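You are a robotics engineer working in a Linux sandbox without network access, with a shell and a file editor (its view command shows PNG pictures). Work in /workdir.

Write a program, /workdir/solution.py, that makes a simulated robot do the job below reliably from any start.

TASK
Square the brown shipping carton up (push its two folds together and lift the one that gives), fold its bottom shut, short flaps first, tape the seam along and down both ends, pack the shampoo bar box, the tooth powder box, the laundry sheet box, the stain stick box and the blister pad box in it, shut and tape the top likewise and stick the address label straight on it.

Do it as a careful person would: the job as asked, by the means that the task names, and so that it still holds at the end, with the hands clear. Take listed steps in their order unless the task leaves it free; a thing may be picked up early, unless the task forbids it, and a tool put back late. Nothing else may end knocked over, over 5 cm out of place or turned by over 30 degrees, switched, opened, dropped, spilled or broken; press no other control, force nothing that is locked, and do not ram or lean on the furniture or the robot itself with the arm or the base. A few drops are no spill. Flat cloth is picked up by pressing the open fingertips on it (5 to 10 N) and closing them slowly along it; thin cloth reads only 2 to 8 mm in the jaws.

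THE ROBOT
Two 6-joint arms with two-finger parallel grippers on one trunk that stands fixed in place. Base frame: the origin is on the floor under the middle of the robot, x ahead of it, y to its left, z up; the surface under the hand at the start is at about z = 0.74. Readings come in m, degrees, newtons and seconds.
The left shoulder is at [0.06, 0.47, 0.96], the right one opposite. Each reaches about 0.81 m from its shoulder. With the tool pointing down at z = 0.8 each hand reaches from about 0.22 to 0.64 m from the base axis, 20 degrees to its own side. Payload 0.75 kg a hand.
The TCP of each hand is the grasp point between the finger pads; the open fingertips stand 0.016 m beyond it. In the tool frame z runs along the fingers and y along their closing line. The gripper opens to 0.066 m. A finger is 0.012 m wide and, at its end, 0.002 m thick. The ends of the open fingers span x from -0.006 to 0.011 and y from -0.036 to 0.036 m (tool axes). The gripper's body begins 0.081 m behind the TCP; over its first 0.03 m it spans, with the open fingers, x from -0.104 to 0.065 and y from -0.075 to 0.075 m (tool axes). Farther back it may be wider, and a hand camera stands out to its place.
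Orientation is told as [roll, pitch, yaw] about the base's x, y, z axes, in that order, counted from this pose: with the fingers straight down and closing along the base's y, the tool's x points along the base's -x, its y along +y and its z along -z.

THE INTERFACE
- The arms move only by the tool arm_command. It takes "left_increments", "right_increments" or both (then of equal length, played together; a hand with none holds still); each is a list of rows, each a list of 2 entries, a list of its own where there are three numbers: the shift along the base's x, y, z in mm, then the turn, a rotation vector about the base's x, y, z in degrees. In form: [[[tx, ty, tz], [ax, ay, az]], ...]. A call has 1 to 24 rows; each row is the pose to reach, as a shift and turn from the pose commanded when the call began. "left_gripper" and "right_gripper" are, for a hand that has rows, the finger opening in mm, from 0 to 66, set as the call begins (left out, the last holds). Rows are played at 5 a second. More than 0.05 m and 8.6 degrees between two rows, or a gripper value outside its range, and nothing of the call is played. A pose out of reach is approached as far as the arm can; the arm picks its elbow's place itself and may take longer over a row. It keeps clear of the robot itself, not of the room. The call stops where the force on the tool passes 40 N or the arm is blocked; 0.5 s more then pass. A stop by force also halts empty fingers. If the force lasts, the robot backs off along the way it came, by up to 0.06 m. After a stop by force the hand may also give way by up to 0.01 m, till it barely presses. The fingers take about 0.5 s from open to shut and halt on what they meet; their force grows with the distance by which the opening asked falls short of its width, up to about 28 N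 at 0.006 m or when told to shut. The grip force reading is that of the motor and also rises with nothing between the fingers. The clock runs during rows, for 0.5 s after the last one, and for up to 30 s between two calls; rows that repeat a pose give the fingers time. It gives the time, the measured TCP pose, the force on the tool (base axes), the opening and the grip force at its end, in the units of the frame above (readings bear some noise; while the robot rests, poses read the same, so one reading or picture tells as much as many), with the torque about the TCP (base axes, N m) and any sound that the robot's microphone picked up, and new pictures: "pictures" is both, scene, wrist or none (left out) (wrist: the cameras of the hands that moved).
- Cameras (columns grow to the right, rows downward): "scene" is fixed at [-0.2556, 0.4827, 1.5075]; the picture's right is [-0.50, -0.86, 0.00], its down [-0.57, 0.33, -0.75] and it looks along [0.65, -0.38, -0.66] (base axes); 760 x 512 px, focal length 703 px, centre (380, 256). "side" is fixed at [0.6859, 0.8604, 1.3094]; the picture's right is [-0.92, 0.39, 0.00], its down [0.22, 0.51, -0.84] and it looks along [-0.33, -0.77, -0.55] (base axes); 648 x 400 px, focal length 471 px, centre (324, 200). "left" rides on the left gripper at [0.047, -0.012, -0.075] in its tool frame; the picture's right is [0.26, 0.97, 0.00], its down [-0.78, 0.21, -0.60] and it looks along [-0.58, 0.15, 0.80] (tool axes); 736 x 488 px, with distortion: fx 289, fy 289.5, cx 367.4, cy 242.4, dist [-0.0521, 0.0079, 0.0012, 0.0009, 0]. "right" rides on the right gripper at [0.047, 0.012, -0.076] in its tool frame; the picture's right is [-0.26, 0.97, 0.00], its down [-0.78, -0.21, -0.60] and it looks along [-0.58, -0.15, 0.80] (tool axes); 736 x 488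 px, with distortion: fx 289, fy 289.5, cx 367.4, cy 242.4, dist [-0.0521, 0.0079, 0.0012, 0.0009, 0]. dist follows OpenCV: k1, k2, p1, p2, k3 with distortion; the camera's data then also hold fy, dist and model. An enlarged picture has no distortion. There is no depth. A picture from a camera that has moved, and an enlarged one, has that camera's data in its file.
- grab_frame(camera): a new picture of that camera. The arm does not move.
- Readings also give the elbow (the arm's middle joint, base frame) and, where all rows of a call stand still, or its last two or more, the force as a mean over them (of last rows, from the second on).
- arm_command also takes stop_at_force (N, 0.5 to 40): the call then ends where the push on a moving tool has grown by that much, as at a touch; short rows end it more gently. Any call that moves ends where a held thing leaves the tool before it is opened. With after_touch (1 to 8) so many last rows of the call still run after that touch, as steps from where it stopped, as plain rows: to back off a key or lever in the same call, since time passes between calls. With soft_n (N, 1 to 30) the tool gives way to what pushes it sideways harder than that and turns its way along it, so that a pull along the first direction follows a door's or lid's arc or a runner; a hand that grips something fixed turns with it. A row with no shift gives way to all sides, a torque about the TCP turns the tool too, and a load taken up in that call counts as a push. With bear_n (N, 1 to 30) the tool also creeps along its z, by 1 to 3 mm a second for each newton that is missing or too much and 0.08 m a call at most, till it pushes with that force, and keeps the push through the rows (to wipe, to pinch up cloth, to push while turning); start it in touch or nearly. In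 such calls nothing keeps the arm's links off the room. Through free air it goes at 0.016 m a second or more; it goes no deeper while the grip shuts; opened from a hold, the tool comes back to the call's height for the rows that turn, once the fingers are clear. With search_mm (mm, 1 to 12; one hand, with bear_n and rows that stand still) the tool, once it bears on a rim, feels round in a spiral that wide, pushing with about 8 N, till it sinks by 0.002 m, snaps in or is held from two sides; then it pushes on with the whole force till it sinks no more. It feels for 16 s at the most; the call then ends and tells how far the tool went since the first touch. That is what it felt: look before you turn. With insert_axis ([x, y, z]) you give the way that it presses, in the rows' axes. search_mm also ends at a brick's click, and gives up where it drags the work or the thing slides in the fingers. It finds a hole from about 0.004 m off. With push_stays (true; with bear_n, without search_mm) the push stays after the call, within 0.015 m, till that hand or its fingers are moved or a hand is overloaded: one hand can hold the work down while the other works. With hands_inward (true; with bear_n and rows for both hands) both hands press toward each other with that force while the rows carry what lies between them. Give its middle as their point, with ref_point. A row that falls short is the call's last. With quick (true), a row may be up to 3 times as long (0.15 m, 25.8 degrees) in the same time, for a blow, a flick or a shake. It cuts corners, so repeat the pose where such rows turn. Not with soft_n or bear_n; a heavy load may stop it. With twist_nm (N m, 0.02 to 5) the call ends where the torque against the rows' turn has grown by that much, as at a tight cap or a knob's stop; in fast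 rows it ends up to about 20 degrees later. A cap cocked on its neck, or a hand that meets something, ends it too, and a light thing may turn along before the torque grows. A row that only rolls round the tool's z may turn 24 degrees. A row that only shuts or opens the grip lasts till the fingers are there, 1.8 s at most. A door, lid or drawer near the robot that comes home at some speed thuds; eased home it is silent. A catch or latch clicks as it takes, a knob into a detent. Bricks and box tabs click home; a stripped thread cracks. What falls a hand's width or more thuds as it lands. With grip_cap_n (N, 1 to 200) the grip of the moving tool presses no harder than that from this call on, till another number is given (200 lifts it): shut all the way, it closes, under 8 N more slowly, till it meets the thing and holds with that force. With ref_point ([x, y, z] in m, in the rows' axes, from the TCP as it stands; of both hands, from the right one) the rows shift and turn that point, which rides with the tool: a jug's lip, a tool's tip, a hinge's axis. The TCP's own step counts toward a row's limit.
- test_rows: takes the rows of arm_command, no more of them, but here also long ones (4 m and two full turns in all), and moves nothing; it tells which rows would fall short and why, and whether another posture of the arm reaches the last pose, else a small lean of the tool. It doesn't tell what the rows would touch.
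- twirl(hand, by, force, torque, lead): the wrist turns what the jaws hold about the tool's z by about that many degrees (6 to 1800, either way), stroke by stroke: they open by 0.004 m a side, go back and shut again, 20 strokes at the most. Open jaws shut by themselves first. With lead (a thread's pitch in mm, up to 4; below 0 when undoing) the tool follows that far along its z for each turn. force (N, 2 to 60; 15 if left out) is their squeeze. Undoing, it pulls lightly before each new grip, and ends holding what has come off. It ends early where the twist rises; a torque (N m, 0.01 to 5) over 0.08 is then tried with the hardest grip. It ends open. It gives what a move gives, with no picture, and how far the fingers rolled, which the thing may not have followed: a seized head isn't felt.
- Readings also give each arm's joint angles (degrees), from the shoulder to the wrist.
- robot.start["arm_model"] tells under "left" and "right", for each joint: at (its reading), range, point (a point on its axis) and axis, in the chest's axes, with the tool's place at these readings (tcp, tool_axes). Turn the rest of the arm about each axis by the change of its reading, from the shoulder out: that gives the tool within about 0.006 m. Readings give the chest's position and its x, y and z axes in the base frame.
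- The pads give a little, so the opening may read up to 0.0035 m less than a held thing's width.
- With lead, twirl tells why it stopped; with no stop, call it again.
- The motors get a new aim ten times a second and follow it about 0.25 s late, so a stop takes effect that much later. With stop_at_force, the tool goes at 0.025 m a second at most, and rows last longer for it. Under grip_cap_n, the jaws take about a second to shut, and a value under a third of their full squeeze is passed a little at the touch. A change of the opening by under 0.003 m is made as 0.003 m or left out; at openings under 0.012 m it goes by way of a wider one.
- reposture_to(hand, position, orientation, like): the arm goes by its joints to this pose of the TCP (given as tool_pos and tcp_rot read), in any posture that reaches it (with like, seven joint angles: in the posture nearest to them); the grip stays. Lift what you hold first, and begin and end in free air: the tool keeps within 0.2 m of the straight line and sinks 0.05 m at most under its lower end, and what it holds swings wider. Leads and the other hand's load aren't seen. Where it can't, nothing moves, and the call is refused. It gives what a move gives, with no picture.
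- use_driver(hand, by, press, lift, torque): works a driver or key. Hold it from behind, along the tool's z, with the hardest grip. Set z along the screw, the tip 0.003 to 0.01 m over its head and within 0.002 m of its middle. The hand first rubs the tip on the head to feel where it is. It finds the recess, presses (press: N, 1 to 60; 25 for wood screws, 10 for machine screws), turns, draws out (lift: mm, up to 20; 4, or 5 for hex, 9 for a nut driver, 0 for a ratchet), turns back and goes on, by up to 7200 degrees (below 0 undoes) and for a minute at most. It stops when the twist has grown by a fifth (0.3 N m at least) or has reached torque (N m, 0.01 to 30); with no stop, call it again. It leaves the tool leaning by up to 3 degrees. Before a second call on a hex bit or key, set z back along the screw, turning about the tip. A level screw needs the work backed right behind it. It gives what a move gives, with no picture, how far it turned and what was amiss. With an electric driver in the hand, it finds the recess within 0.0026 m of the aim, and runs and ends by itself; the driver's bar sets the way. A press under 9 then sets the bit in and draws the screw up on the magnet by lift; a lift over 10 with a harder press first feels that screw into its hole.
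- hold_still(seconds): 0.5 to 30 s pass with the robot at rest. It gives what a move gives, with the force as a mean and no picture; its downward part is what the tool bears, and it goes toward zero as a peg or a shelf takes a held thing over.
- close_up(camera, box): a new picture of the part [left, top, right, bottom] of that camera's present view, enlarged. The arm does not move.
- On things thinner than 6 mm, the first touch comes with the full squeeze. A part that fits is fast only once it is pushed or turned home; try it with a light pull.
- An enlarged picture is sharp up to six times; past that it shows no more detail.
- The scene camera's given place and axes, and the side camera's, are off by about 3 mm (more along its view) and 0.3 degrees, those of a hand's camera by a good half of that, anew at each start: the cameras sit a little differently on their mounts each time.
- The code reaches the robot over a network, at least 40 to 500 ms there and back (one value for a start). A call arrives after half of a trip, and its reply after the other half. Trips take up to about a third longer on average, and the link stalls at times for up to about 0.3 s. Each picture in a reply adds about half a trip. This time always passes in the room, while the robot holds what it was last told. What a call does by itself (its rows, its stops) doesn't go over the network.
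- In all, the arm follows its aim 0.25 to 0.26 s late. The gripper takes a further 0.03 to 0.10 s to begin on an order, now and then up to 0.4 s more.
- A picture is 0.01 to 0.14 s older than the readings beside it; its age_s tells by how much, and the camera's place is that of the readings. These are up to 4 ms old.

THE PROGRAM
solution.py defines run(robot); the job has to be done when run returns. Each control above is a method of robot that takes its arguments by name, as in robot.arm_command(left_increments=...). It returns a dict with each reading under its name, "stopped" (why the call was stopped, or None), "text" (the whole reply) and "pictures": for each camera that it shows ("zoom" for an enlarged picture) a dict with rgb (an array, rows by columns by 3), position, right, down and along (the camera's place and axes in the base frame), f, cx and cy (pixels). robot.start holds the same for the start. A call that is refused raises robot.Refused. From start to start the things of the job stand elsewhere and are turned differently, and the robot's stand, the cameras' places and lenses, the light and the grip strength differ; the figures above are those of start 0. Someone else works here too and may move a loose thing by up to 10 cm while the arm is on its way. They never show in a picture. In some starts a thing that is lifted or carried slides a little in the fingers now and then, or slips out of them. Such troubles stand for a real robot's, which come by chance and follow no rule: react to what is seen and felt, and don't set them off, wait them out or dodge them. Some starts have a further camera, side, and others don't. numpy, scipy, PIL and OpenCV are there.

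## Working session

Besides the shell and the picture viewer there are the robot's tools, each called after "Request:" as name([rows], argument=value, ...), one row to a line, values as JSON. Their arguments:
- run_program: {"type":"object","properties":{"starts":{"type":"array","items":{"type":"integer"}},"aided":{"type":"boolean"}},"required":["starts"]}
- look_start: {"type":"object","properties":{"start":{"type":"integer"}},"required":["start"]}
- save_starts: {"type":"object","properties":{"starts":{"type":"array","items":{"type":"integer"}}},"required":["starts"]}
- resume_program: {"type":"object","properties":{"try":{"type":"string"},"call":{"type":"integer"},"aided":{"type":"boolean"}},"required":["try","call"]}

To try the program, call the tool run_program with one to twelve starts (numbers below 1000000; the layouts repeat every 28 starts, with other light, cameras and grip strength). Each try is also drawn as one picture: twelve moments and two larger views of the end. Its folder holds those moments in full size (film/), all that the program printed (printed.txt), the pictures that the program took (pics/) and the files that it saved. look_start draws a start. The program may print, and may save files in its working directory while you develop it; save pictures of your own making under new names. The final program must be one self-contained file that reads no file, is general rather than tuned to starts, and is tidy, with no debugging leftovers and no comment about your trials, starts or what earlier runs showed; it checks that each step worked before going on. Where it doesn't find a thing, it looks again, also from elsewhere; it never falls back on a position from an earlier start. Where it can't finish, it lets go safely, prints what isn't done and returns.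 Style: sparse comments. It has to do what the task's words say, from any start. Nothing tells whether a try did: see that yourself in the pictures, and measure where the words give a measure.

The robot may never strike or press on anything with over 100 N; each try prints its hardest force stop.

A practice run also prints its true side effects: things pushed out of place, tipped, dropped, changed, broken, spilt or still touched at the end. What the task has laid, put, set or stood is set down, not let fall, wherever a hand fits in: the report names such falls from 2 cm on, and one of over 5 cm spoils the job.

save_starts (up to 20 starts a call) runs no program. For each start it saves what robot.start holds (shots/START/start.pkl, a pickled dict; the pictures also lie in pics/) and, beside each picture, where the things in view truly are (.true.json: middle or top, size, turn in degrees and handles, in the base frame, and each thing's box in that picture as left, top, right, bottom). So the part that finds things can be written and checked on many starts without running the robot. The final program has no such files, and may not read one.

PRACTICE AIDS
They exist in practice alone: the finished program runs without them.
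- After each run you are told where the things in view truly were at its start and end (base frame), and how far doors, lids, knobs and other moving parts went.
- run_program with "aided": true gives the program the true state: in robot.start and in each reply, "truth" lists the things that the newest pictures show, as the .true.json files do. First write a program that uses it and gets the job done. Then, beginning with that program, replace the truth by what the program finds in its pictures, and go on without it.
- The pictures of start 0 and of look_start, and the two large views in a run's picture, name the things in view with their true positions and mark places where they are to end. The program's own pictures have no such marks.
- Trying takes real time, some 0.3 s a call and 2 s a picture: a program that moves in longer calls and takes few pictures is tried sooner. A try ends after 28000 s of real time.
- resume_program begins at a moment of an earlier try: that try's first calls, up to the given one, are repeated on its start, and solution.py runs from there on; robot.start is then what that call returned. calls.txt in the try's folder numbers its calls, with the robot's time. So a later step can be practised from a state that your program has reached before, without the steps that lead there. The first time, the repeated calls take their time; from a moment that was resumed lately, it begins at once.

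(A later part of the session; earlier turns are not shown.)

```bash
cd /workdir && cat src/g_calib.py src/h_job.py src/i_square.py src/j_fold.py; cat old/src_059/f_carton.py; cat old/src_059/e_fit.py
```

```text
def flat_outline(slots):
    """Points on the rim of the flat carton's upper face, with the rim's direction and its outward side."""
    left, slot, right, gap = -LONG / 2, SHORT - LONG / 2, SHORT + LONG / 2, 0.0025
    at = lambda u, w: vec(u, w, 0.0068 + 0.0059 * min((u - left) / SHORT, 1))
    sides = [(at(left, -0.045), at(left, 0.045), -X, 5), (at(right, -0.045), at(right, 0.045), X, 5)]
    for s in (1, -1):
        near, short, long = s * 0.055, s * 0.1338, s * 0.1366
        sides += [(at(left + gap, short), at(slot - gap, short), s * Y, 8), (at(slot + gap, long), at(right - gap, long), s * Y, 14),
                  (at(left + gap, near), at(left + gap, short), -X, 5), (at(right - gap, near), at(right - gap, long), X, 5)]
        if slots:
            sides += [(at(slot - gap, near), at(slot - gap, short), X, 4), (at(slot + gap, near), at(slot + gap, long), -X, 4)]
    rows = [(p, unit(b - a), out) for a, b, out, n in sides for p in np.linspace(a, b, n + 2)[1:-1]]
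    return [np.array(column) for column in zip(*rows)]


def calibrate(views, flat):
    """Fit the joints' zero errors, the hand cameras' mounts and the flat carton's pose to pictures of the carton."""
    arms = sorted({v.arm for v in views if v.arm}, key=lambda arm: arm.name)
    spread = np.r_[8, 8, 1.5, [1.2, 0.7, 0.5, 3.5, 1.2, 3.5, 1.2, 1.2, 1.2, 0.2, 0.2, 0.2] * len(arms), [2, 2, 3, 0.2, 0.2, 0.2] * sum(not v.arm for v in views)]
    shift = lambda y: Pose(y[:3] / 1000, from_rotvec(y[3:6]))
    carton = lambda x: flat @ Pose(vec(x[0], x[1], 0) / 1000, rot(Z, x[2]))
    bent = [v.q + v.arm.FLEX * v.arm.chain.torques(v.q) if v.arm else None for v in views]

    def cameras(x):
        rest = iter(x[3 + 12 * len(arms):].reshape(-1, 6))
        for v, q in zip(views, bent):
            if v.arm:
                y = x[3 + 12 * arms.index(v.arm):]
                yield v.arm.chain.forward(q + y[:6]) @ v.mount @ shift(y[6:12])
            else:
                yield v.pose @ shift(next(rest))

    x = np.zeros(len(spread))
    for reach in (45, 30, 18, 10, 5, 3):
        points, along, outward = flat_outline(reach <= 5)
        place, seen = carton(x), []
        for v, camera in zip(views, cameras(x)):
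            inner = v.sample(tones(v), v.project(place @ (0.6 * points + 0.4 * points.mean(0)), camera)[None])[0]
            face = np.median(inner[inner[:, 2] > np.percentile(inner[:, 2], 85) - 0.5], 0)
            seen.append(find_edges(v, camera, place @ points, along @ place.R.T, outward @ place.R.T, reach, face))

        def residuals(x):
            rim = carton(x) @ points
            return np.concatenate([((v.project(rim[k], camera) - px) * n).sum(1) for v, camera, (k, px, n) in zip(views, cameras(x), seen)])

        x, doubt = refine(residuals, x, spread, max(reach / 4, 0.8), 2)
    for k, arm in enumerate(arms):
        arm.offset, arm.lens = x[3 + 12 * k:][:6], shift(x[3 + 12 * k + 6:])
        arm.let_be()
    return carton(x), np.mean(np.abs(residuals(x)) < 1.5), doubt
class Job(Machine):
    def calibrate(self, flat):
        """Look at the flat carton from several postures to learn where the hands truly are."""
        views, middle = list(self.fixed.values()), flat @ vec(SHORT / 2, 0, 0)
        for x, y, z, roll in ((0.33, 0.14, 0.96, -30), (0.27, 0.32, 0.94, -100), (0.47, 0.28, 0.94, -95), (0.52, 0.38, 0.94, 105)):
            poses = []
            for side in (1, -1):
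                p = vec(x, side * y, z)
                d = unit(middle - p)
                poses.append(Pose(p, rot(d, side * roll) @ aim(d, np.cross(Z, d)) @ rot(Y, 17)))
            self.swing(*poses, rest=1)
            for arm in self.arms.values():
                arm.learn()
                views.append(self.hand_view(arm))
        return calibrate(views, flat)
def hand(azimuth, dip, roll=0.0):
    """Tool axes for fingers pointing that way. Roll 0: jaws level, camera mount up; 180: mount down."""
    z = toward(azimuth, dip)
    return rot(z, roll) @ aim(z, toward(azimuth + 90))


def tip_at(p, R, x=0.0025, y=0.0):
    return Pose(p - R @ vec(x, y, 0.016), R)


class Squaring(Job):
    def square(self, flat, over=135):
        left, right = self.left, self.right
        e, yaw, jaws = flat.R[:, 0], heading(flat.R[:, 0]), 0.022
        left.point, right.point = vec(0.0075, 0, 0.016), vec(0.0025, -jaws / 2, 0.016)
        stop = lambda p, dip=66: tip_at(p, hand(yaw, dip, 180), 0.0075)
        hook = lambda p, dip=76: tip_at(p, hand(yaw + 180, dip, 90), 0.0025, -jaws / 2)
        arc = lambda angle: SHORT * (sincos(angle)[1] * e + sincos(angle)[0] * Z)
        heel, toe = flat @ vec(-LONG / 2, 0, 0.0041), flat @ vec(LONG / 2 + SHORT, 0, 0.002)
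        self.swing(stop(heel - 0.012 * e + 0.09 * Z), hook(toe + 0.006 * e + 0.09 * Z), grip={"left": 60, "right": 1000 * jaws})
        self.move(stop(heel - 0.012 * e + 0.012 * Z), hook(toe + 0.006 * e + 0.018 * Z), speed=0.1)
        self.settle(left, right, within=0.002, tries=1)
        self.feel(left, right, first=0.012, reach=0.03)
        heel[2], toe[2] = left.tip[2], right.tip[2] + 0.0066
        log('touch', r1([heel[2] - TABLE - 0.0041, toe[2] - TABLE - 0.0086], 1000))
        for rise, force in ((0, 13), (-0.001, 16), (0.001, 16)):
            self.move(stop(heel - 0.012 * e + 0.0015 * Z), hook(toe + 0.006 * e + rise * Z), speed=0.04)
            self.settle(right, within=0.0007, tries=1)
            self.move(stop(heel + 0.0005 * Z), hook(toe + rise * Z), speed=0.02)
            self.move(push={"left": 7 * e - 2 * Z, "right": -7 * e})
            log('heights', r1([left.tip[2] - heel[2] + 0.0041, right.tip[2] - toe[2] + 0.0086], 1000))
            span = (right.tip - left.tip) @ e
            self.move(right=hook(toe + arc(10) - arc(2)), speed=0.04, push={"left": force * e - 2 * Z, "right": -force * e})
            self.move(right=hook(toe + arc(21) - arc(2)), speed=0.05, push={"left": 8 * e - 2 * Z, "right": -8 * e})
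            shrunk = span - (right.tip - left.tip) @ e
            log('shrunk', r1(shrunk, 1000))
            if 0.007 < shrunk < 0.02 or self.mock:
                break
            self.move(right=hook(toe + 0.002 * Z), speed=0.06, push={"left": 2 * e, "right": -2 * e})
            self.move(push={"left": 0, "right": 0})
        else:
            raise Trouble("the carton did not open")
        shift = ((left.tip - heel) @ e) * e
        heel, pivot = heel + shift + 0.0007 * Z, toe + shift - arc(2)
        slid = lambda angle: min(0.13, (arc(21) - arc(angle)) @ e) * e
        for angles, force in ((np.linspace(21, 45, 5), 4), (np.linspace(45, 84, 7), 3)):
            line = unit(pivot + arc(angles[-1]) - heel)
            self.move([stop(heel + slid(t), np.interp(t, [50, 84], [66, 58])) for t in angles[1:]],
                      [hook(pivot + slid(t) + arc(t), np.interp(t, [21, 84], [76, 70])) for t in angles[1:]],
                      speed=0.07, push={"left": force * e, "right": -force * line})
        angle = np.degrees(np.arccos((SHORT + (right.tip - left.tip) @ e - span) / SHORT))
        log('angle', r1(angle))
        self.move(push={"right": -2 * e})
        self.feel(right, first=0.003, reach=0.015)
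        depth = -right.lag[2]
        pivot = right.tip - arc(angle) - 0.006 * Z
        self.move([left.goal], [hook(pivot + arc(angle), 70)], speed=0.03)
        away = left.goal.moved(-0.02 * e + 0.003 * Z)
        self.move(away, speed=0.04, push={"left": 0})
        self.move(away.moved(-0.22 * away.R[:, 2]))
        for t0, t1 in ((angle, 100), (100, 115), (115, over)):
            self.move(right=[hook(pivot + arc(t), 70) for t in np.linspace(t0, t1, 5)[1:]], speed=0.06)
        self.move(right=[hook(pivot + arc(t) * (1 + (over - t) / 500), 70) for t in np.linspace(over, 95, 7)[1:]], speed=0.06, push={"right": 0})
        self.move(right=right.goal.moved(0.03 * Z + 0.03 * e))

    def stand(self, tube, place):
        """Pinch the lying tube by its upper flap, hang it up and set it on its top flaps."""
        arm = self.right
        arm.point = vec(0, 0, 0)
        grasp = Pose(vec(0, CARD / 2, FLAP - 0.016), rot(Y, 30) @ aim(-Z, -Y))
        held = lambda carton, bend: carton.flap(BACK, -bend) @ grasp
        start, end = held(tube, 18), held(place, 0)
        back = 0.05 * tube.pose.R[:, 2]
        self.move(right=arm.goal.moved(0.07 * Z))
        self.swing(right=start.moved(back + 0.11 * Z), grip={"right": 55})
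        self.move(right=[start.moved(back - 0.016 * Z), start.moved(-0.016 * Z)], speed=0.12)
        self.move(right=start, grip={"right": 0}, speed=0.03, rest=3)
        leg = place.flap(FRONT, 0, -1) @ vec(0, 0, FLAP)
        tilted = lambda angle, bend: held(place, bend).turned(place.pose.R[:, 0], angle, leg)
        hung = tilted(22, 16).moved(0.015 * Z)
        path = [start.blend(hung, s).moved(0.05 * np.sin(np.pi * s) ** 0.5 * Z) for s in np.linspace(0.02, 1, 12)]
        self.move(right=[start.moved(0.02 * Z)] + path, speed=0.12, turn=25)
        self.move(right=[tilted(22, 16), tilted(11, 8), end.moved(-0.001 * Z)], speed=0.06)
        self.move(grip={"right": 40}, rest=2)
        self.move(right=arm.goal.moved(0.05 * Z - 0.03 * Y))
def on_short_flaps(carton, angle, out=0.0, up=0.0):
    """Each hand's lower pad against a short flap."""
    return [tip_at(carton.flap(k, angle) @ vec(0, CARD + out, 0.062) + up * Z, hand(heading(-carton.hinge(k).R[:, 1]), 62, 90), y=-0.016)
            for k in (LEFT, RIGHT)]


def across_corners(carton, roll, jaws, up=(0, 0), along=0.085):
    """Each hand's jaws round one end of a long flap, the lower finger lying on the short flap."""
    return [carton.hinge(k) @ tip_at(vec(-along, -0.05, h - 0.004), hand(0, 30, roll + flip), y=side * jaws / 2)
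            for k, flip, side, h in zip((BACK, FRONT), (180, 0), (1, -1), np.zeros(2) + up)]


def on_long_flaps(carton, back, front, out=0.0, up=0.0):
    return [tip_at(carton.flap(k, angle) @ vec(-0.012, CARD + out + 0.005 * sincos(angle)[1], 0.066) + up * Z, hand(carton.yaw + turn, 47, 180))
            for k, angle, turn in ((BACK, back, -8), (FRONT, front, 168))]


def astride_seam(carton, along, up=0.0):
    return tip_at(carton.pose @ vec(along, 0, HALF_LONG + CARD + up), hand(carton.yaw, 47, 180), -0.0025)


class Folding(Squaring):
    def both(self, poses, **options):
        for _ in range(3):
            if self.move(*zip(*poses), **options) or "left the tool" not in self.stopped:
                break
            poses = poses[-1:]
        return not self.stopped

    def fold_short(self, tube):
        for arm in self.arms.values():
            arm.point = vec(0.0025, 0, 0.016)
        at = lambda angle, **where: on_short_flaps(Carton(tube.pose, np.interp(angle, [15, 60], [tube.corner, 88])), angle, **where)
        self.swing(*at(0, out=0.016, up=0.06), grip={"left": 32, "right": 32})
        self.move(*at(0, out=0.016), speed=0.08)
        self.both([at(angle) for angle in (0, 15, 30, 45, 60)], speed=0.04, tag='short 60')
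        self.both([at(angle) for angle in (80, 100, 112)], speed=0.06, rest=3, tag='short 115')
        self.both([at(90), at(60), at(60, up=0.09)], speed=0.1, tag='off')

    def break_long(self, carton):
        """Hold the short flaps down and bend the long flaps in over their edges."""
        at = lambda *key: across_corners(carton, *key)
        both = lambda value: dict.fromkeys(HANDS, value)
        self.left.point, self.right.point = vec(0.0025, 0.033, 0.016), vec(0.0025, -0.033, 0.016)
        self.swing(*at(10, 0.066, 0.1), grip=both(66))
        self.settle(self.left, self.right, within=0.002, tries=1)
        self.both([at(10, 0.066, 0.04), at(10, 0.066, 0.01)], speed=0.08, tag='down')
        self.move(*at(22, 0.066, -0.004), push=both(-14 * Z), speed=0.03, tag='press')
        up = vec(*[arm.tip[2] for arm in self.arms.values()]) - carton.pose.p[2] - HALF_SHORT
        log('up', r1(up, 1000))
        self.both([at(roll, 0.066, up) for roll in (22, 35, 50)], turn=25, tag='roll 50')
        self.both([at(roll, 0.066, up) for roll in (60, 72)], turn=25, tag='roll 72')
        self.both([at(roll, 0.066, up) for roll in (84, 96)], turn=25, tag='roll 96')
        for jaws in (56, 46):
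            self.move(*at(96, jaws / 1000, up), grip=both(jaws), rest=4, tag='jaws')
        self.move(*at(80, 0.066, up + 0.004), grip=both(66), push=both(0), tag='back')
        self.both([at(70, 0.066, up + 0.008, 0.1), at(70, 0.066, up + 0.02, 0.14), at(70, 0.066, 0.06, 0.175)], speed=0.08, tag='out')

    def shut_long(self, carton):
        """Push the long flaps down. The left hand stays on the seam."""
        at = lambda *angles, **where: on_long_flaps(carton, *angles, **where)
        self.left.point = self.right.point = vec(0.0025, 0, 0.016)
        self.swing(*at(32, 32, out=0.018, up=0.05), grip={"left": 0, "right": 0})
        self.move(*at(32, 32, out=0.018), speed=0.1)
        self.both([at(*key) for key in ((32, 32), (45, 45))], speed=0.05, tag='long 32')
        self.both([at(*key) for key in ((60, 60),)], speed=0.05, tag='long 60')
        self.both([at(angle, angle) for angle in (78, 93)], speed=0.05, tag='long 93')
        self.left.point = vec(-0.0025, 0, 0.016)
        self.move([astride_seam(carton, *key) for key in ((-0.04, 0.006), (-0.08, 0.006), (-0.08, 0))], grip={"left": 50}, speed=0.05, tag='astride')
        self.move(push={"left": -16 * Z})
        self.move(right=self.right.goal.moved(0.08 * Z + 0.04 * carton.pose.R[:, 0]), tag='hold')
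TABLE = 0.74
LONG, SHORT, CARD = 0.24, 0.17, 0.0035
HALF_LONG, HALF_SHORT, FLAP = 0.051, 0.047, 0.086
HALF = 0.1366
FRONT, RIGHT, BACK, LEFT = range(4)


def sincos(degrees):
    return np.sin(np.radians(degrees)), np.cos(np.radians(degrees))


class Carton:
    """The opened carton. Its x runs along the long walls, its z toward the flaps being worked on."""

    def __init__(self, pose, corner=90.0):
        self.pose, self.corner, self.yaw = pose, corner, heading(pose.R[:, 0])

    def hinge(self, k, end=1):
        """A flap's crease: x along it, y out of the carton, z along the unfolded flap."""
        sin, cos = sincos(self.corner)
        side = 1 if k in (RIGHT, BACK) else -1
        if k in (FRONT, BACK):
            p, out = side * SHORT / 2 * vec(cos, sin, 0) + end * HALF_LONG * Z, side * Y
        else:
            p, out = side * LONG / 2 * X + end * HALF_SHORT * Z, side * vec(sin, -cos, 0)
        return self.pose @ Pose(p, aim(end * Z, out))

    def flap(self, k, angle, end=1):
        return self.hinge(k, end) @ Pose(vec(0, 0, 0), rot(X, angle))
def refine(residuals, x, spread, scale, rounds=3):
    """Robust Gauss-Newton fit of x, held near 0 by its spread."""
    x = np.array(x, float)
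    for _ in range(rounds):
        r = residuals(x)
        J = np.column_stack([(residuals(x + 0.01 * d) - r) / 0.01 for d in np.eye(len(x))])
        step = np.zeros(len(x))
        for _ in range(5):
            w = 1 / (1 + ((r + J @ step) / scale) ** 2) / scale ** 2
            H = J.T @ (J * w[:, None]) + np.diag(spread ** -2.0)
            step = -np.linalg.solve(H, J.T @ (w * r) + x / spread ** 2)
        x += step
    return x, np.sqrt(np.diag(np.linalg.inv(H)))


def tones(view):
    """Per pixel: log of red over blue, of red over green, and of the brightness."""
    if not hasattr(view, "tones"):
        f = np.log(cv2.GaussianBlur(view.rgb.astype(np.float32), (0, 0), 0.6) + 6)
        view.tones = np.dstack([f[..., 0] - f[..., 2], f[..., 0] - f[..., 1], f.mean(2)])
    return view.tones


def find_edges(view, camera, points, along, outward, reach, face):
    """Look across each model edge for where the colour `face` ends. Gives which were found, the pixels and normals."""
    px = view.project(points, camera)
    t = view.project(points + 1e-3 * along, camera) - px
    t /= np.linalg.norm(t, axis=1)[:, None] + 1e-9
    n = np.column_stack([t[:, 1], -t[:, 0]])
    n *= np.sign(((view.project(points + 1e-3 * outward, camera) - px) * n).sum(1))[:, None]
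    s = np.arange(-reach - 3, reach + 3.1, 0.5)
    line = px[:, None] + s[None, :, None] * n[:, None]
    profile = np.mean([view.sample(tones(view), line + k * t[:, None]) for k in (-1, 0, 1)], 0)
    f = np.dstack([profile[..., 0], np.exp(profile[..., 2] - face[2])])
    inside = (np.abs(profile[:, :-6] - face) < (0.15, 0.07, 0.5)).all(2)
    step = np.linalg.norm(f[:, 6:] - f[:, :-6], axis=2) * inside * np.exp(-0.5 * (s[3:-3] / reach) ** 2)
    k, rows = step.argmax(1), np.arange(len(px))
    fine = np.linalg.norm(f[:, 4:-2] - f[:, 2:-4], axis=2)
    w = np.maximum(fine - 0.3 * fine[rows, k][:, None], 0) * (np.abs(np.arange(step.shape[1]) - k[:, None]) <= 3)
    found = px + ((w * s[3:-3]).sum(1) / (w.sum(1) + 1e-9))[:, None] * n
    good = (step[rows, k] > 0.2) & (view.sample(tones(view), (found + 7 * n)[None])[0, :, 2] > face[2] - 0.9)
    return np.nonzero(good)[0], found[good], n[good]
```

```bash
cd /workdir && cat src/k_tape.py src/l_pack.py
```

```text
ROLLER = vec(0.1415, -0.0505, 0)


def gun_at(roller, azimuth, pitch):
    """The gun upright, its roller at that place, drawn toward the azimuth with its handle raised by the pitch."""
    way = toward(azimuth)
    side = np.cross(Z, way)
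    R = rot(side, 90 - pitch) @ np.column_stack([-Z, -way, side])
    return Pose(roller - R @ ROLLER, R)


def gun_grasp(dip):
    return Pose(vec(-0.075, -0.019, -0.003), aim(toward(0, dip), Y))


def gun_in_hand(nod=0.0):
    """The gun as it hangs in the jaws, pressed round by `nod` degrees."""
    hung = gun_grasp(28).inv().moved(vec(-0.008, 0.001, 0.001))
    return hung @ Pose(vec(0, 0, 0)).turned(Z, nod, vec(-0.06, -0.019, 0))


def round_corners(carton, corner, turn, out=0.0, up=0.0):
    """Each hand's jaws astride an upright edge, with the carton turned about its middle."""
    poses = []
    for side in (1, -1):
        spin = rot(Z, turn) @ carton.pose.R
        way = side * spin @ unit(vec(*corner, 0))
        p = carton.pose.p + side * spin @ vec(corner[0] * (LONG / 2 + CARD), corner[1] * (SHORT / 2 + CARD), 0)
        fingers = toward(-50 * side, 77)
        poses.append(tip_at(p + (out - 0.011) * way + (HALF_LONG - 0.018 + up) * Z, aim(fingers, side * np.cross(Z, way) * -side)))
    return poses


class Taping(Folding):
    def over_gun(self, grasp):
        """Joint angles just over the grasp and high over it. The wrist may have to pass through straight in between."""
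        chain = self.right.chain
        high = chain.solve(grasp.moved(0.3 * Z))[0]
        options = []
        for near in (vec(0, 0, 0, 0, -30, 0), vec(0, 0, 0, 90, 30, -90), vec(0, 0, 0, -90, 30, 90)):
            q, margin = chain.solve(grasp, near)
            q = chain.solve(grasp.moved(0.035 * Z), q)[0]
            q = chain.solve(grasp.moved(0.07 * Z), q)[0]
            options.append((margin < 5, np.abs(q - high).sum(), q.tolist()))
        return np.array(min(options)[2]), high

    def take_gun(self, gun):
        arm = self.right
        grasp = gun @ gun_grasp(44)
        low, high = self.over_gun(grasp)
        self.swing(right=high, grip={"right": 60})
        self.swing(right=low, speed=0.12)
        self.move(right=grasp.moved(0.03 * Z))
        self.settle(arm, tries=1)
        self.move(right=grasp, speed=0.05)
        self.move(grip={"right": 0}, rest=3)
        held = gun_in_hand()
        arm.load, arm.point = [(-3.4 * Z, held @ vec(0.02, 0, 0))], held @ ROLLER
        self.move(right=grasp.moved(0.07 * Z), speed=0.06, tag='lift')
        self.swing(right=high, speed=0.12)

    def carry_gun(self, pose):
        """Turn the gun about its middle on the way, so that it sweeps little room."""
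        middle = Pose(gun_in_hand().p)
        start, end = self.right.goal @ middle, pose @ middle
        self.move(right=[start.blend(end, s).moved(0.04 * np.sin(np.pi * s) * Z) @ middle.inv() for s in np.linspace(0, 1, 13)[1:]])

    def put_gun(self, gun):
        arm = self.right
        grasp = gun @ Pose(vec(0, 0, 0)).turned(Z, 4.5, vec(-0.06, -0.019, 0)) @ gun_grasp(44)
        low, high = self.over_gun(grasp)
        self.carry_gun(arm.chain.forward(high))
        self.swing(right=low, speed=0.12)
        self.move(right=grasp.moved(0.04 * Z), speed=0.04, tag='nose')
        arm.load = []
        self.move(right=grasp.moved(0.002 * Z), speed=0.04, tag='down')
        self.move(grip={"right": 60}, rest=2)
        self.move(right=grasp.moved(0.07 * Z), tag='off')
        self.swing(right=high, speed=0.12)

    def unwind(self, spots, **options):
        """Take the roller to one spot after the other till tape is heard to come off the roll."""
        before = self.rips
        for pose in spots:
            self.move(right=pose, speed=0.04, **options); self.t_roller()
            if self.rips > before:
                return True
        log('MISS')
        return False

    def draw_tape(self, carton):
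        """Lay a strip from the middle of the seam to its right end and down the wall."""
        arm, way, side = self.right, carton.pose.R[:, 0], carton.pose.R[:, 1]
        top = carton.pose @ vec(0, 0, HALF_LONG + CARD); self.taped = carton

        def at(along, across, up, pitch=30, nod=3.5):
            return gun_at(top + along * way + across * side + up * Z, carton.yaw, pitch) @ gun_in_hand(nod).inv()

        wall = lambda out, across, up: at(LONG / 2 + out, across, up, 14, -4)
        self.carry_gun(at(0.08, -0.02, 0.09))
        self.move(right=[at(0.01, -0.02, 0.08), at(-0.02, -0.02, 0.04)])
        self.settle(arm, within=0.002, tries=1); self.t_roller()
        arm.point = gun_in_hand(3.5) @ ROLLER
        self.move(right=at(-0.02, -0.02, 0.012), push={"right": -5 * Z}, speed=0.04, tag='press'); self.t_roller()
        self.unwind([at(-0.02, 0, 0.012), at(-0.02, 0.008, 0.009), at(-0.02, -0.01, 0.006)])
        for u in np.arange(0, 0.105, 0.02):
            self.unwind([at(u, 0, 0.012), at(u + 0.007, 0, 0.009), at(u - 0.012, 0.01, 0.008), at(u, -0.01, 0.008)])
        self.move(right=at(0.113, 0, 0.012), speed=0.04, tag='end'); self.t_roller()
        self.move(right=at(0.113, 0, 0.04), push={"right": 0}, speed=0.06)
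        self.move(right=[at(0.16, -0.01, 0.035), wall(0.04, -0.015, -0.02), wall(0.016, -0.015, -0.02)], speed=0.07); self.t_roller()
        arm.point = gun_in_hand(-4) @ ROLLER
        self.move(push={"right": -6.5 * way}, tag='press'); self.t_roller()
        self.unwind([wall(0.016, 0, h) for h in (-0.012, -0.006, 0, 0.006)] + [wall(0.012, 0, -0.012), wall(0.012, 0, -0.024)])
        level = (arm.goal @ arm.point - top)[2]
        for h in (level - 0.02, level - 0.04):
            self.unwind([wall(0.016, 0, h), wall(0.014, 0, h - 0.007), wall(0.012, 0.008, h + 0.01), wall(0.012, -0.008, h)])
        self.move(right=arm.goal.moved(0.02 * way), push={"right": 0}, speed=0.04)
        self.move(right=at(0.19, 0, 0.06, 40, -4), speed=0.08, tag='snap')

    def turn_about(self, carton):
        """Turn the carton half round, caught by two opposite edges."""
        for corner, turn in (((-1, -1), -88), ((1, -1), -100)):
            at = lambda *a, **k: round_corners(carton, corner, *a, **k)
            for arm in self.arms.values():
                arm.point = vec(0.0025, 0, 0.016)
            self.swing(*at(0, out=0.012, up=0.07), grip={"left": 56, "right": 56})
            self.both([at(0, out=0.012), at(0)], speed=0.06, tag='cage')
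            self.both([at(t) for t in np.linspace(0, turn, 9)[1:]], speed=0.08, tag='turn')
            self.both([at(turn, out=0.012), at(turn, out=0.012, up=0.07)], speed=0.1)
            carton = self.t_carton(Carton(carton.pose.turned(Z, turn)))
        return Carton(carton.pose.turned(Z, 180))

    def hold_seam(self, carton):
        self.left.point = vec(-0.0025, 0, 0.016)
        self.swing(astride_seam(carton, -0.08, 0.05), grip={"left": 56})
        self.move(astride_seam(carton, -0.08), speed=0.06)
        self.move(push={"left": -20 * Z})

    def leave_seam(self):
        self.move(push={"left": 0})
        self.move(self.left.goal.moved(0.08 * Z))

    def roll_over(self, start, end, spot, dip):
        """Squeeze the carton's ends between the fingertips and roll it on by a quarter turn. They grip only when nearly square to the card."""
        def at(pose, out=0.0, up=0.0):
            return [(pose @ tip_at(vec(side * (LONG / 2 + CARD + out), 0.049, spot), hand(90 + 90 * side, dip, 180))).moved(up * Z) for side in (-1, 1)]

        def aloft(s):
            pose = start.blend(end, s)
            corners = pose @ np.array([(0, y * (SHORT / 2 + CARD), z) for y in (-1, 1) for z in (HALF_LONG + CARD, -HALF)])
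            return pose.moved((TABLE + 0.022 - corners[:, 2].min()) * Z)

        squeeze = lambda pose, force: {"left": force * pose.R[:, 0], "right": -force * pose.R[:, 0]}
        for arm in self.arms.values():
            arm.point = vec(0.0025, 0, 0.016)
        self.swing(*at(start, 0.025, 0.03), grip={"left": 42, "right": 42})
        self.move(*at(start, 0.015))
        self.settle(self.left, self.right, tries=1)
        self.move(*at(start), speed=0.03, tag='touch')
        self.move(push=squeeze(start, 8), tag='squeeze')
        self.both([at(aloft(0))], speed=0.04, tag='lift'); self.t_carton(Carton(aloft(0)))
        self.both([at(aloft(s)) for s in np.linspace(0, 1, 10)[1:]], speed=0.08, turn=30, push=squeeze(end, 8), tag='roll'); self.t_carton(Carton(aloft(1)))
        self.snap('scene', end.p, 0.25)
        self.both([at(end)], speed=0.03, tag='down')
        self.move(push=squeeze(end, 0))
        self.both([at(end, 0.018), at(end, 0.025, 0.03)], speed=0.08, tag='off')

    def flip(self, carton, place):
        way = place.R[:, 0]
        lying = Pose(vec(*place.p[:2] - 0.03 * place.R[:2, 1], TABLE + SHORT / 2 + CARD), rot(way, 90) @ place.R)
        self.roll_over(carton.pose, lying, 0.028, 6)
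        self.roll_over(self.t_carton(Carton(lying)).pose, place.turned(way, 180), -0.058, -11)
        return self.t_carton(Carton(place))

SIZES = {"shampoo bar": (0.07, 0.05, 0.034), "tooth powder": (0.07, 0.045, 0.036), "laundry sheet": (0.1, 0.052, 0.03),
         "stain stick": (0.095, 0.034, 0.032), "blister pad": (0.08, 0.048, 0.026)}


def grid(*axes):
    return np.stack(np.meshgrid(*axes, indexing="ij"), -1).reshape(-1, len(axes))


BODY = np.vstack([grid((-0.018, 0.018), np.linspace(-0.076, 0.076, 5), (-0.075, -0.1)), grid([-0.104], (-0.022, 0.022), [-0.095]),
                  grid([-0.113], (-0.022, 0.022), [-0.118]), grid([-0.075], (-0.022, 0.022), (-0.09, -0.138)),
                  grid([0.064], (-0.022, 0.022), (-0.072, -0.095)), grid((-0.035, 0.035), (-0.035, 0.035), (-0.15, -0.21))])


def fingers(jaws):
    shape = ((0.006, 0.002, 0.016), (0.011, 0.012, -0.01), (0.02, 0.022, -0.035))
    return np.array([(0.002 + sx * x, sy * (jaws / 2 + y), z) for sy in (-1, 1) for sx in (-1, 1) for x, y, z in shape])


class Block:
    """An upright cuboid."""

    def __init__(self, pose, size):
        self.pose, self.size, self.yaw = pose, np.array(size, float), heading(pose.R[:, 0])

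    def distance(self, points):
        d = np.abs(self.pose.inv() @ points) - self.size / 2
        return np.linalg.norm(np.maximum(d, 0), axis=-1) + np.minimum(d.max(-1), 0)

    def corners(self):
        return self.pose @ (grid(*[(-0.5, 0.5)] * 3) * self.size)


PLATFORM = Block(Pose([-0.2, 0, 0.44]), (0.76, 1.6, 0.8))


def room(arm, pose, jaws, blocks):
    """How far the hand and forearm stay from the blocks (m), and the joints from their limits (degrees)."""
    q, margin = arm.chain.solve(pose)
    if margin < 0:
        return 0, margin
    joints = arm.chain.links(q)[0]
    forearm = np.linspace(joints[4], joints[2], 6)
    points = pose @ np.vstack([BODY, fingers(jaws)])
    gaps = [min(b.distance(points).min(), b.distance(forearm).min() - 0.04) for b in blocks + [PLATFORM]]
    return min(points[:len(BODY), 2].min() - TABLE, *gaps), min(margin, q[4] - 6)


def box_grip(box, pitch, shift=0.0, yaw=0.0, roll=0.0):
    """The hand in the box's frame, leaning toward its x, and the opening; None if the jaws cannot hold it so."""
    R = rot(Z, yaw) @ rot(X, roll) @ hand(0, 90 - pitch)
    top = box.size[2] / 2
    low = (fingers(0.066) @ R.T)[:, 2].min()
    pose = Pose(vec(-shift, 0, max(0.005 - 0.0001 * abs(roll) - top, top - 0.026) - low), R)
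    sides = grid(np.linspace(-0.5, 0.5, 26), (-0.5, 0.5), np.linspace(-0.5, 0.5, 13)) * box.size
    seen = pose.inv() @ sides
    caught = (np.abs(seen[:, 0] - 0.001) < 0.008) & (seen[:, 2] < 0.016)
    deep = sides[caught & (sides[:, 2] < top - 0.007), 1]
    if len(deep) and deep.min() < 0 < deep.max() and np.ptp(seen[caught, 1]) < 0.057:
        y = seen[caught, 1]
        return pose @ Pose(vec(0, (y.min() + y.max()) / 2, 0)), min(np.ptp(y) + 0.022, 0.066)


def best_grip(arm, box, blocks, pitches, shifts=(0, -0.014, 0.014), skews=((0, 0),)):
    """The roomiest way to take a box: the box as it will be held, the hand in its frame and the opening."""
    best = -np.inf, None
    for yaw, roll in skews:
        for pitch in pitches:
            for shift in shifts:
                worth = -0.1 * abs(pitch - pitches[0]) - 100 * abs(shift - shifts[0]) - 0.12 * abs(yaw) - 0.2 * abs(roll)
                grip = worth + 10 > best[0] and box_grip(box, pitch, shift, yaw, roll)
                for held in (box.pose, box.pose.turned(Z, 180)) if grip else ():
                    gap, margin = room(arm, held @ grip[0], grip[1], blocks)
                    score = worth + min(1000 * gap - 2, margin - 3, 10)
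                    if gap > 0.002 and margin > 3 and score > best[0]:
                        best = score, (Block(held, box.size), *grip)
    return best[1]


SKEWS = [(yaw, roll) for roll in (0, 12, -12, 22, -22) for yaw in (0, 12, -12, 24, -24)]
STOWAGE = (("shampoo bar", (23, 18), (0.012, 0.018), 1, 20), ("tooth powder", (31, 26), (0.005, 0.015), 1, -20),
           ("blister pad", (-3, -8, 2), (-0.016, -0.023), -1, 20), ("stain stick", (0, -6, 4), (-0.018, -0.028), -1, -20),
           ("laundry sheet", (14, 8, 20, 28), (0, 0.012, -0.012), 0, 0))


def stowed(carton, box, grip, end, roll):
    """Where the hand sets a box down in the carton: in a corner, leaning by `roll`, or across the others."""
    pose = Pose(vec(0, 0, 0), rot(X, roll) if end else rot(Z, 22))
    body = pose @ grip @ BODY
    low, high = body.min(0), body.max(0)
    along = np.clip(end * (0.105 - box.size[0] / 2 - 0.005 * (end > 0)), -0.108 - low[0], 0.108 - high[0])
    floor = -0.045 if end else -0.01
    return carton.pose @ pose.moved(vec(along, -(low[1] + high[1]) / 2, floor - Block(pose, box.size).corners()[:, 2].min())) @ grip


class Packing(Taping):
    def pick(self, arm, box, grip, jaws, height):
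        """Take a box and lift it till the hand is at that height."""
        grasp = box.pose @ grip
        near = grasp.moved(-0.04 * grasp.R[:, 2] + 0.005 * Z)
        high = near.moved((height - near.p[2]) * Z)
        arm.point = vec(0, 0, 0)
        self.swing(**{arm.name: high}, grip={arm.name: 1000 * jaws})
        self.move(**{arm.name: near})
        self.settle(arm, within=0.0015, tries=1)
        self.move(**{arm.name: grasp}, speed=0.06, tag='at box')
        self.move(grip={arm.name: 0}, rest=4, grip_cap_n=9, tag='shut')
        arm.load = [(-0.7 * Z, vec(0, 0, 0))]
        self.move(**{arm.name: [grasp.moved(0.03 * Z), high]}, tag='lifted')

    def set_down(self, arm, pose, jaws):
        self.move(**{arm.name: pose.moved(0.012 * Z)}, speed=0.1)
        self.settle(arm, within=0.002, tries=1)
        self.move(**{arm.name: pose}, speed=0.04, tag='set')
        arm.load = []
        self.move(grip={arm.name: 1000 * jaws}, rest=2, tag='open')

    def stow(self, carton, box, grip, jaws, end, roll):
        arm = self.left
        inside = stowed(carton, box, grip, end, roll)
        way, side = carton.pose.R[:, 0], carton.pose.R[:, 1]
        mouth = inside.moved((0.865 - inside.p[2]) * Z - 0.003 * np.sign(roll) * side)
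        for lean in range(0, 25, 4):
            over = mouth.moved(0.115 * Z).turned(side, -lean).moved(-0.0012 * lean * way * (end > 0))
            if arm.chain.solve(over)[1] > 12:
                break
        self.swing(over)
        self.move(mouth, speed=0.1, tag='mouth')
        self.move(inside.moved(0.04 * Z), speed=0.06, tag='in')
        self.set_down(arm, inside, min(jaws, box.size[1] + 0.013))
        self.move([inside.moved(0.04 * Z), mouth, over], speed=0.12, tag='out')

    def nudge(self, box):
        """Push the far end of a box outward, so that it comes to point at the left shoulder."""
        arm = self.left
        out = heading(box.pose.p - arm.chain.shoulder)
        skew = wrap(box.yaw - out, 180)
        pose, side = Pose(box.pose.p, rot(Z, out + skew)), np.sign(skew)
        length, width = box.size[:2]
        touch = lambda back: pose @ vec(length / 2 - 0.014, side * (width / 2 + back), 0.012 - box.size[2] / 2)
        at = lambda p: tip_at(p, hand(out, 45), -0.0025)
        pivot = pose @ vec(-length / 2, 0, 0)
        arm.point = vec(0, 0, 0.016)
        self.swing(at(touch(0.02) + 0.09 * Z), grip={"left": 0})
        self.move(at(touch(0.02)), speed=0.08)
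        self.move([at(pivot + rot(Z, -side * a) @ (touch(0) - pivot)) for a in np.linspace(0, 42, 7)], speed=0.04, tag='nudge')
        self.move(arm.goal.moved(-0.12 * arm.goal.R[:, 2]))

    def parking(self, arm, held, grip, jaws, blocks):
        """A free place for a box, handy for the left hand."""
        shoulder, spots = self.left.chain.shoulder, []
        for x, y in grid(np.arange(self.edge + 0.06, 0.6, 0.025), np.arange(-0.2, 0.58, 0.025)):
            out = vec(x, y, held.pose.p[2]) - shoulder
            for turn in (0, 45, -45, 90, -90):
                pose = Pose(shoulder + out, rot(Z, heading(vec(x, y, 0) - arm.chain.shoulder) + turn))
                rim = pose @ (grid((-0.5, 0, 0.5), (-0.5, 0.5), [-0.4]) * held.size)
                gap = min(b.distance(rim).min() for b in blocks)
                if gap > 0.02:
                    spots.append((min(gap, 0.05) - 0.2 * abs(norm(out[:2]) - 0.44) - 0.0001 * abs(turn), pose))
        for _, pose in sorted(spots, key=lambda s: -s[0]):
            gap, margin = room(arm, pose @ grip, jaws, blocks)
            if gap > 0.008 and margin > 14:
                return pose
        raise Trouble("there is no room to put a box aside")

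    def shift_box(self, name, boxes, blocks, height):
        box, others = boxes[name], blocks + [b for k, b in boxes.items() if k != name]
        for arm in (self.left, self.right):
            way = best_grip(arm, box, others, range(0, 51, 10), (0, 0.014, 0.028), SKEWS)
            if way:
                held, grip, jaws = way
                there = self.parking(arm, held, grip, jaws, others) @ grip
                log('shift', name, arm.name, r1(there.p, 1000)); self.t_moved(name, there @ grip.inv())
                self.pick(arm, held, grip, jaws, height)
                self.swing(**{arm.name: there.moved((height - there.p[2]) * Z)})
                self.set_down(arm, there, jaws)
                self.move(**{arm.name: [there.moved(-0.04 * there.R[:, 2]), there.moved((height - there.p[2]) * Z)]})
                return
        self.nudge(box)

    def pack(self, carton):
        left = dict.fromkeys(SIZES)
        for name, *how, end, roll in STOWAGE:
            for _ in range(4):
                carton, boxes = self.t_carton(carton), {k: b for k, b in self.t_boxes().items() if k in left}
                walls = Block(carton.pose.moved(0.043 * Z), (0.25, 0.18, 0.19))
                way = best_grip(self.left, boxes[name], [walls] + [b for k, b in boxes.items() if k != name], *how)
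                if way:
                    break
                self.shift_box(name, boxes, [walls, Block(carton.pose, (0.48, 1, 0.01))], 0.9)
            self.pick(self.left, *way, 0.98)
            self.stow(carton, *way, end, roll)
            self.robot.grab_frame(camera='left'); self.t_boxes(carton)
            del left[name]


class Top(Packing): pass
```

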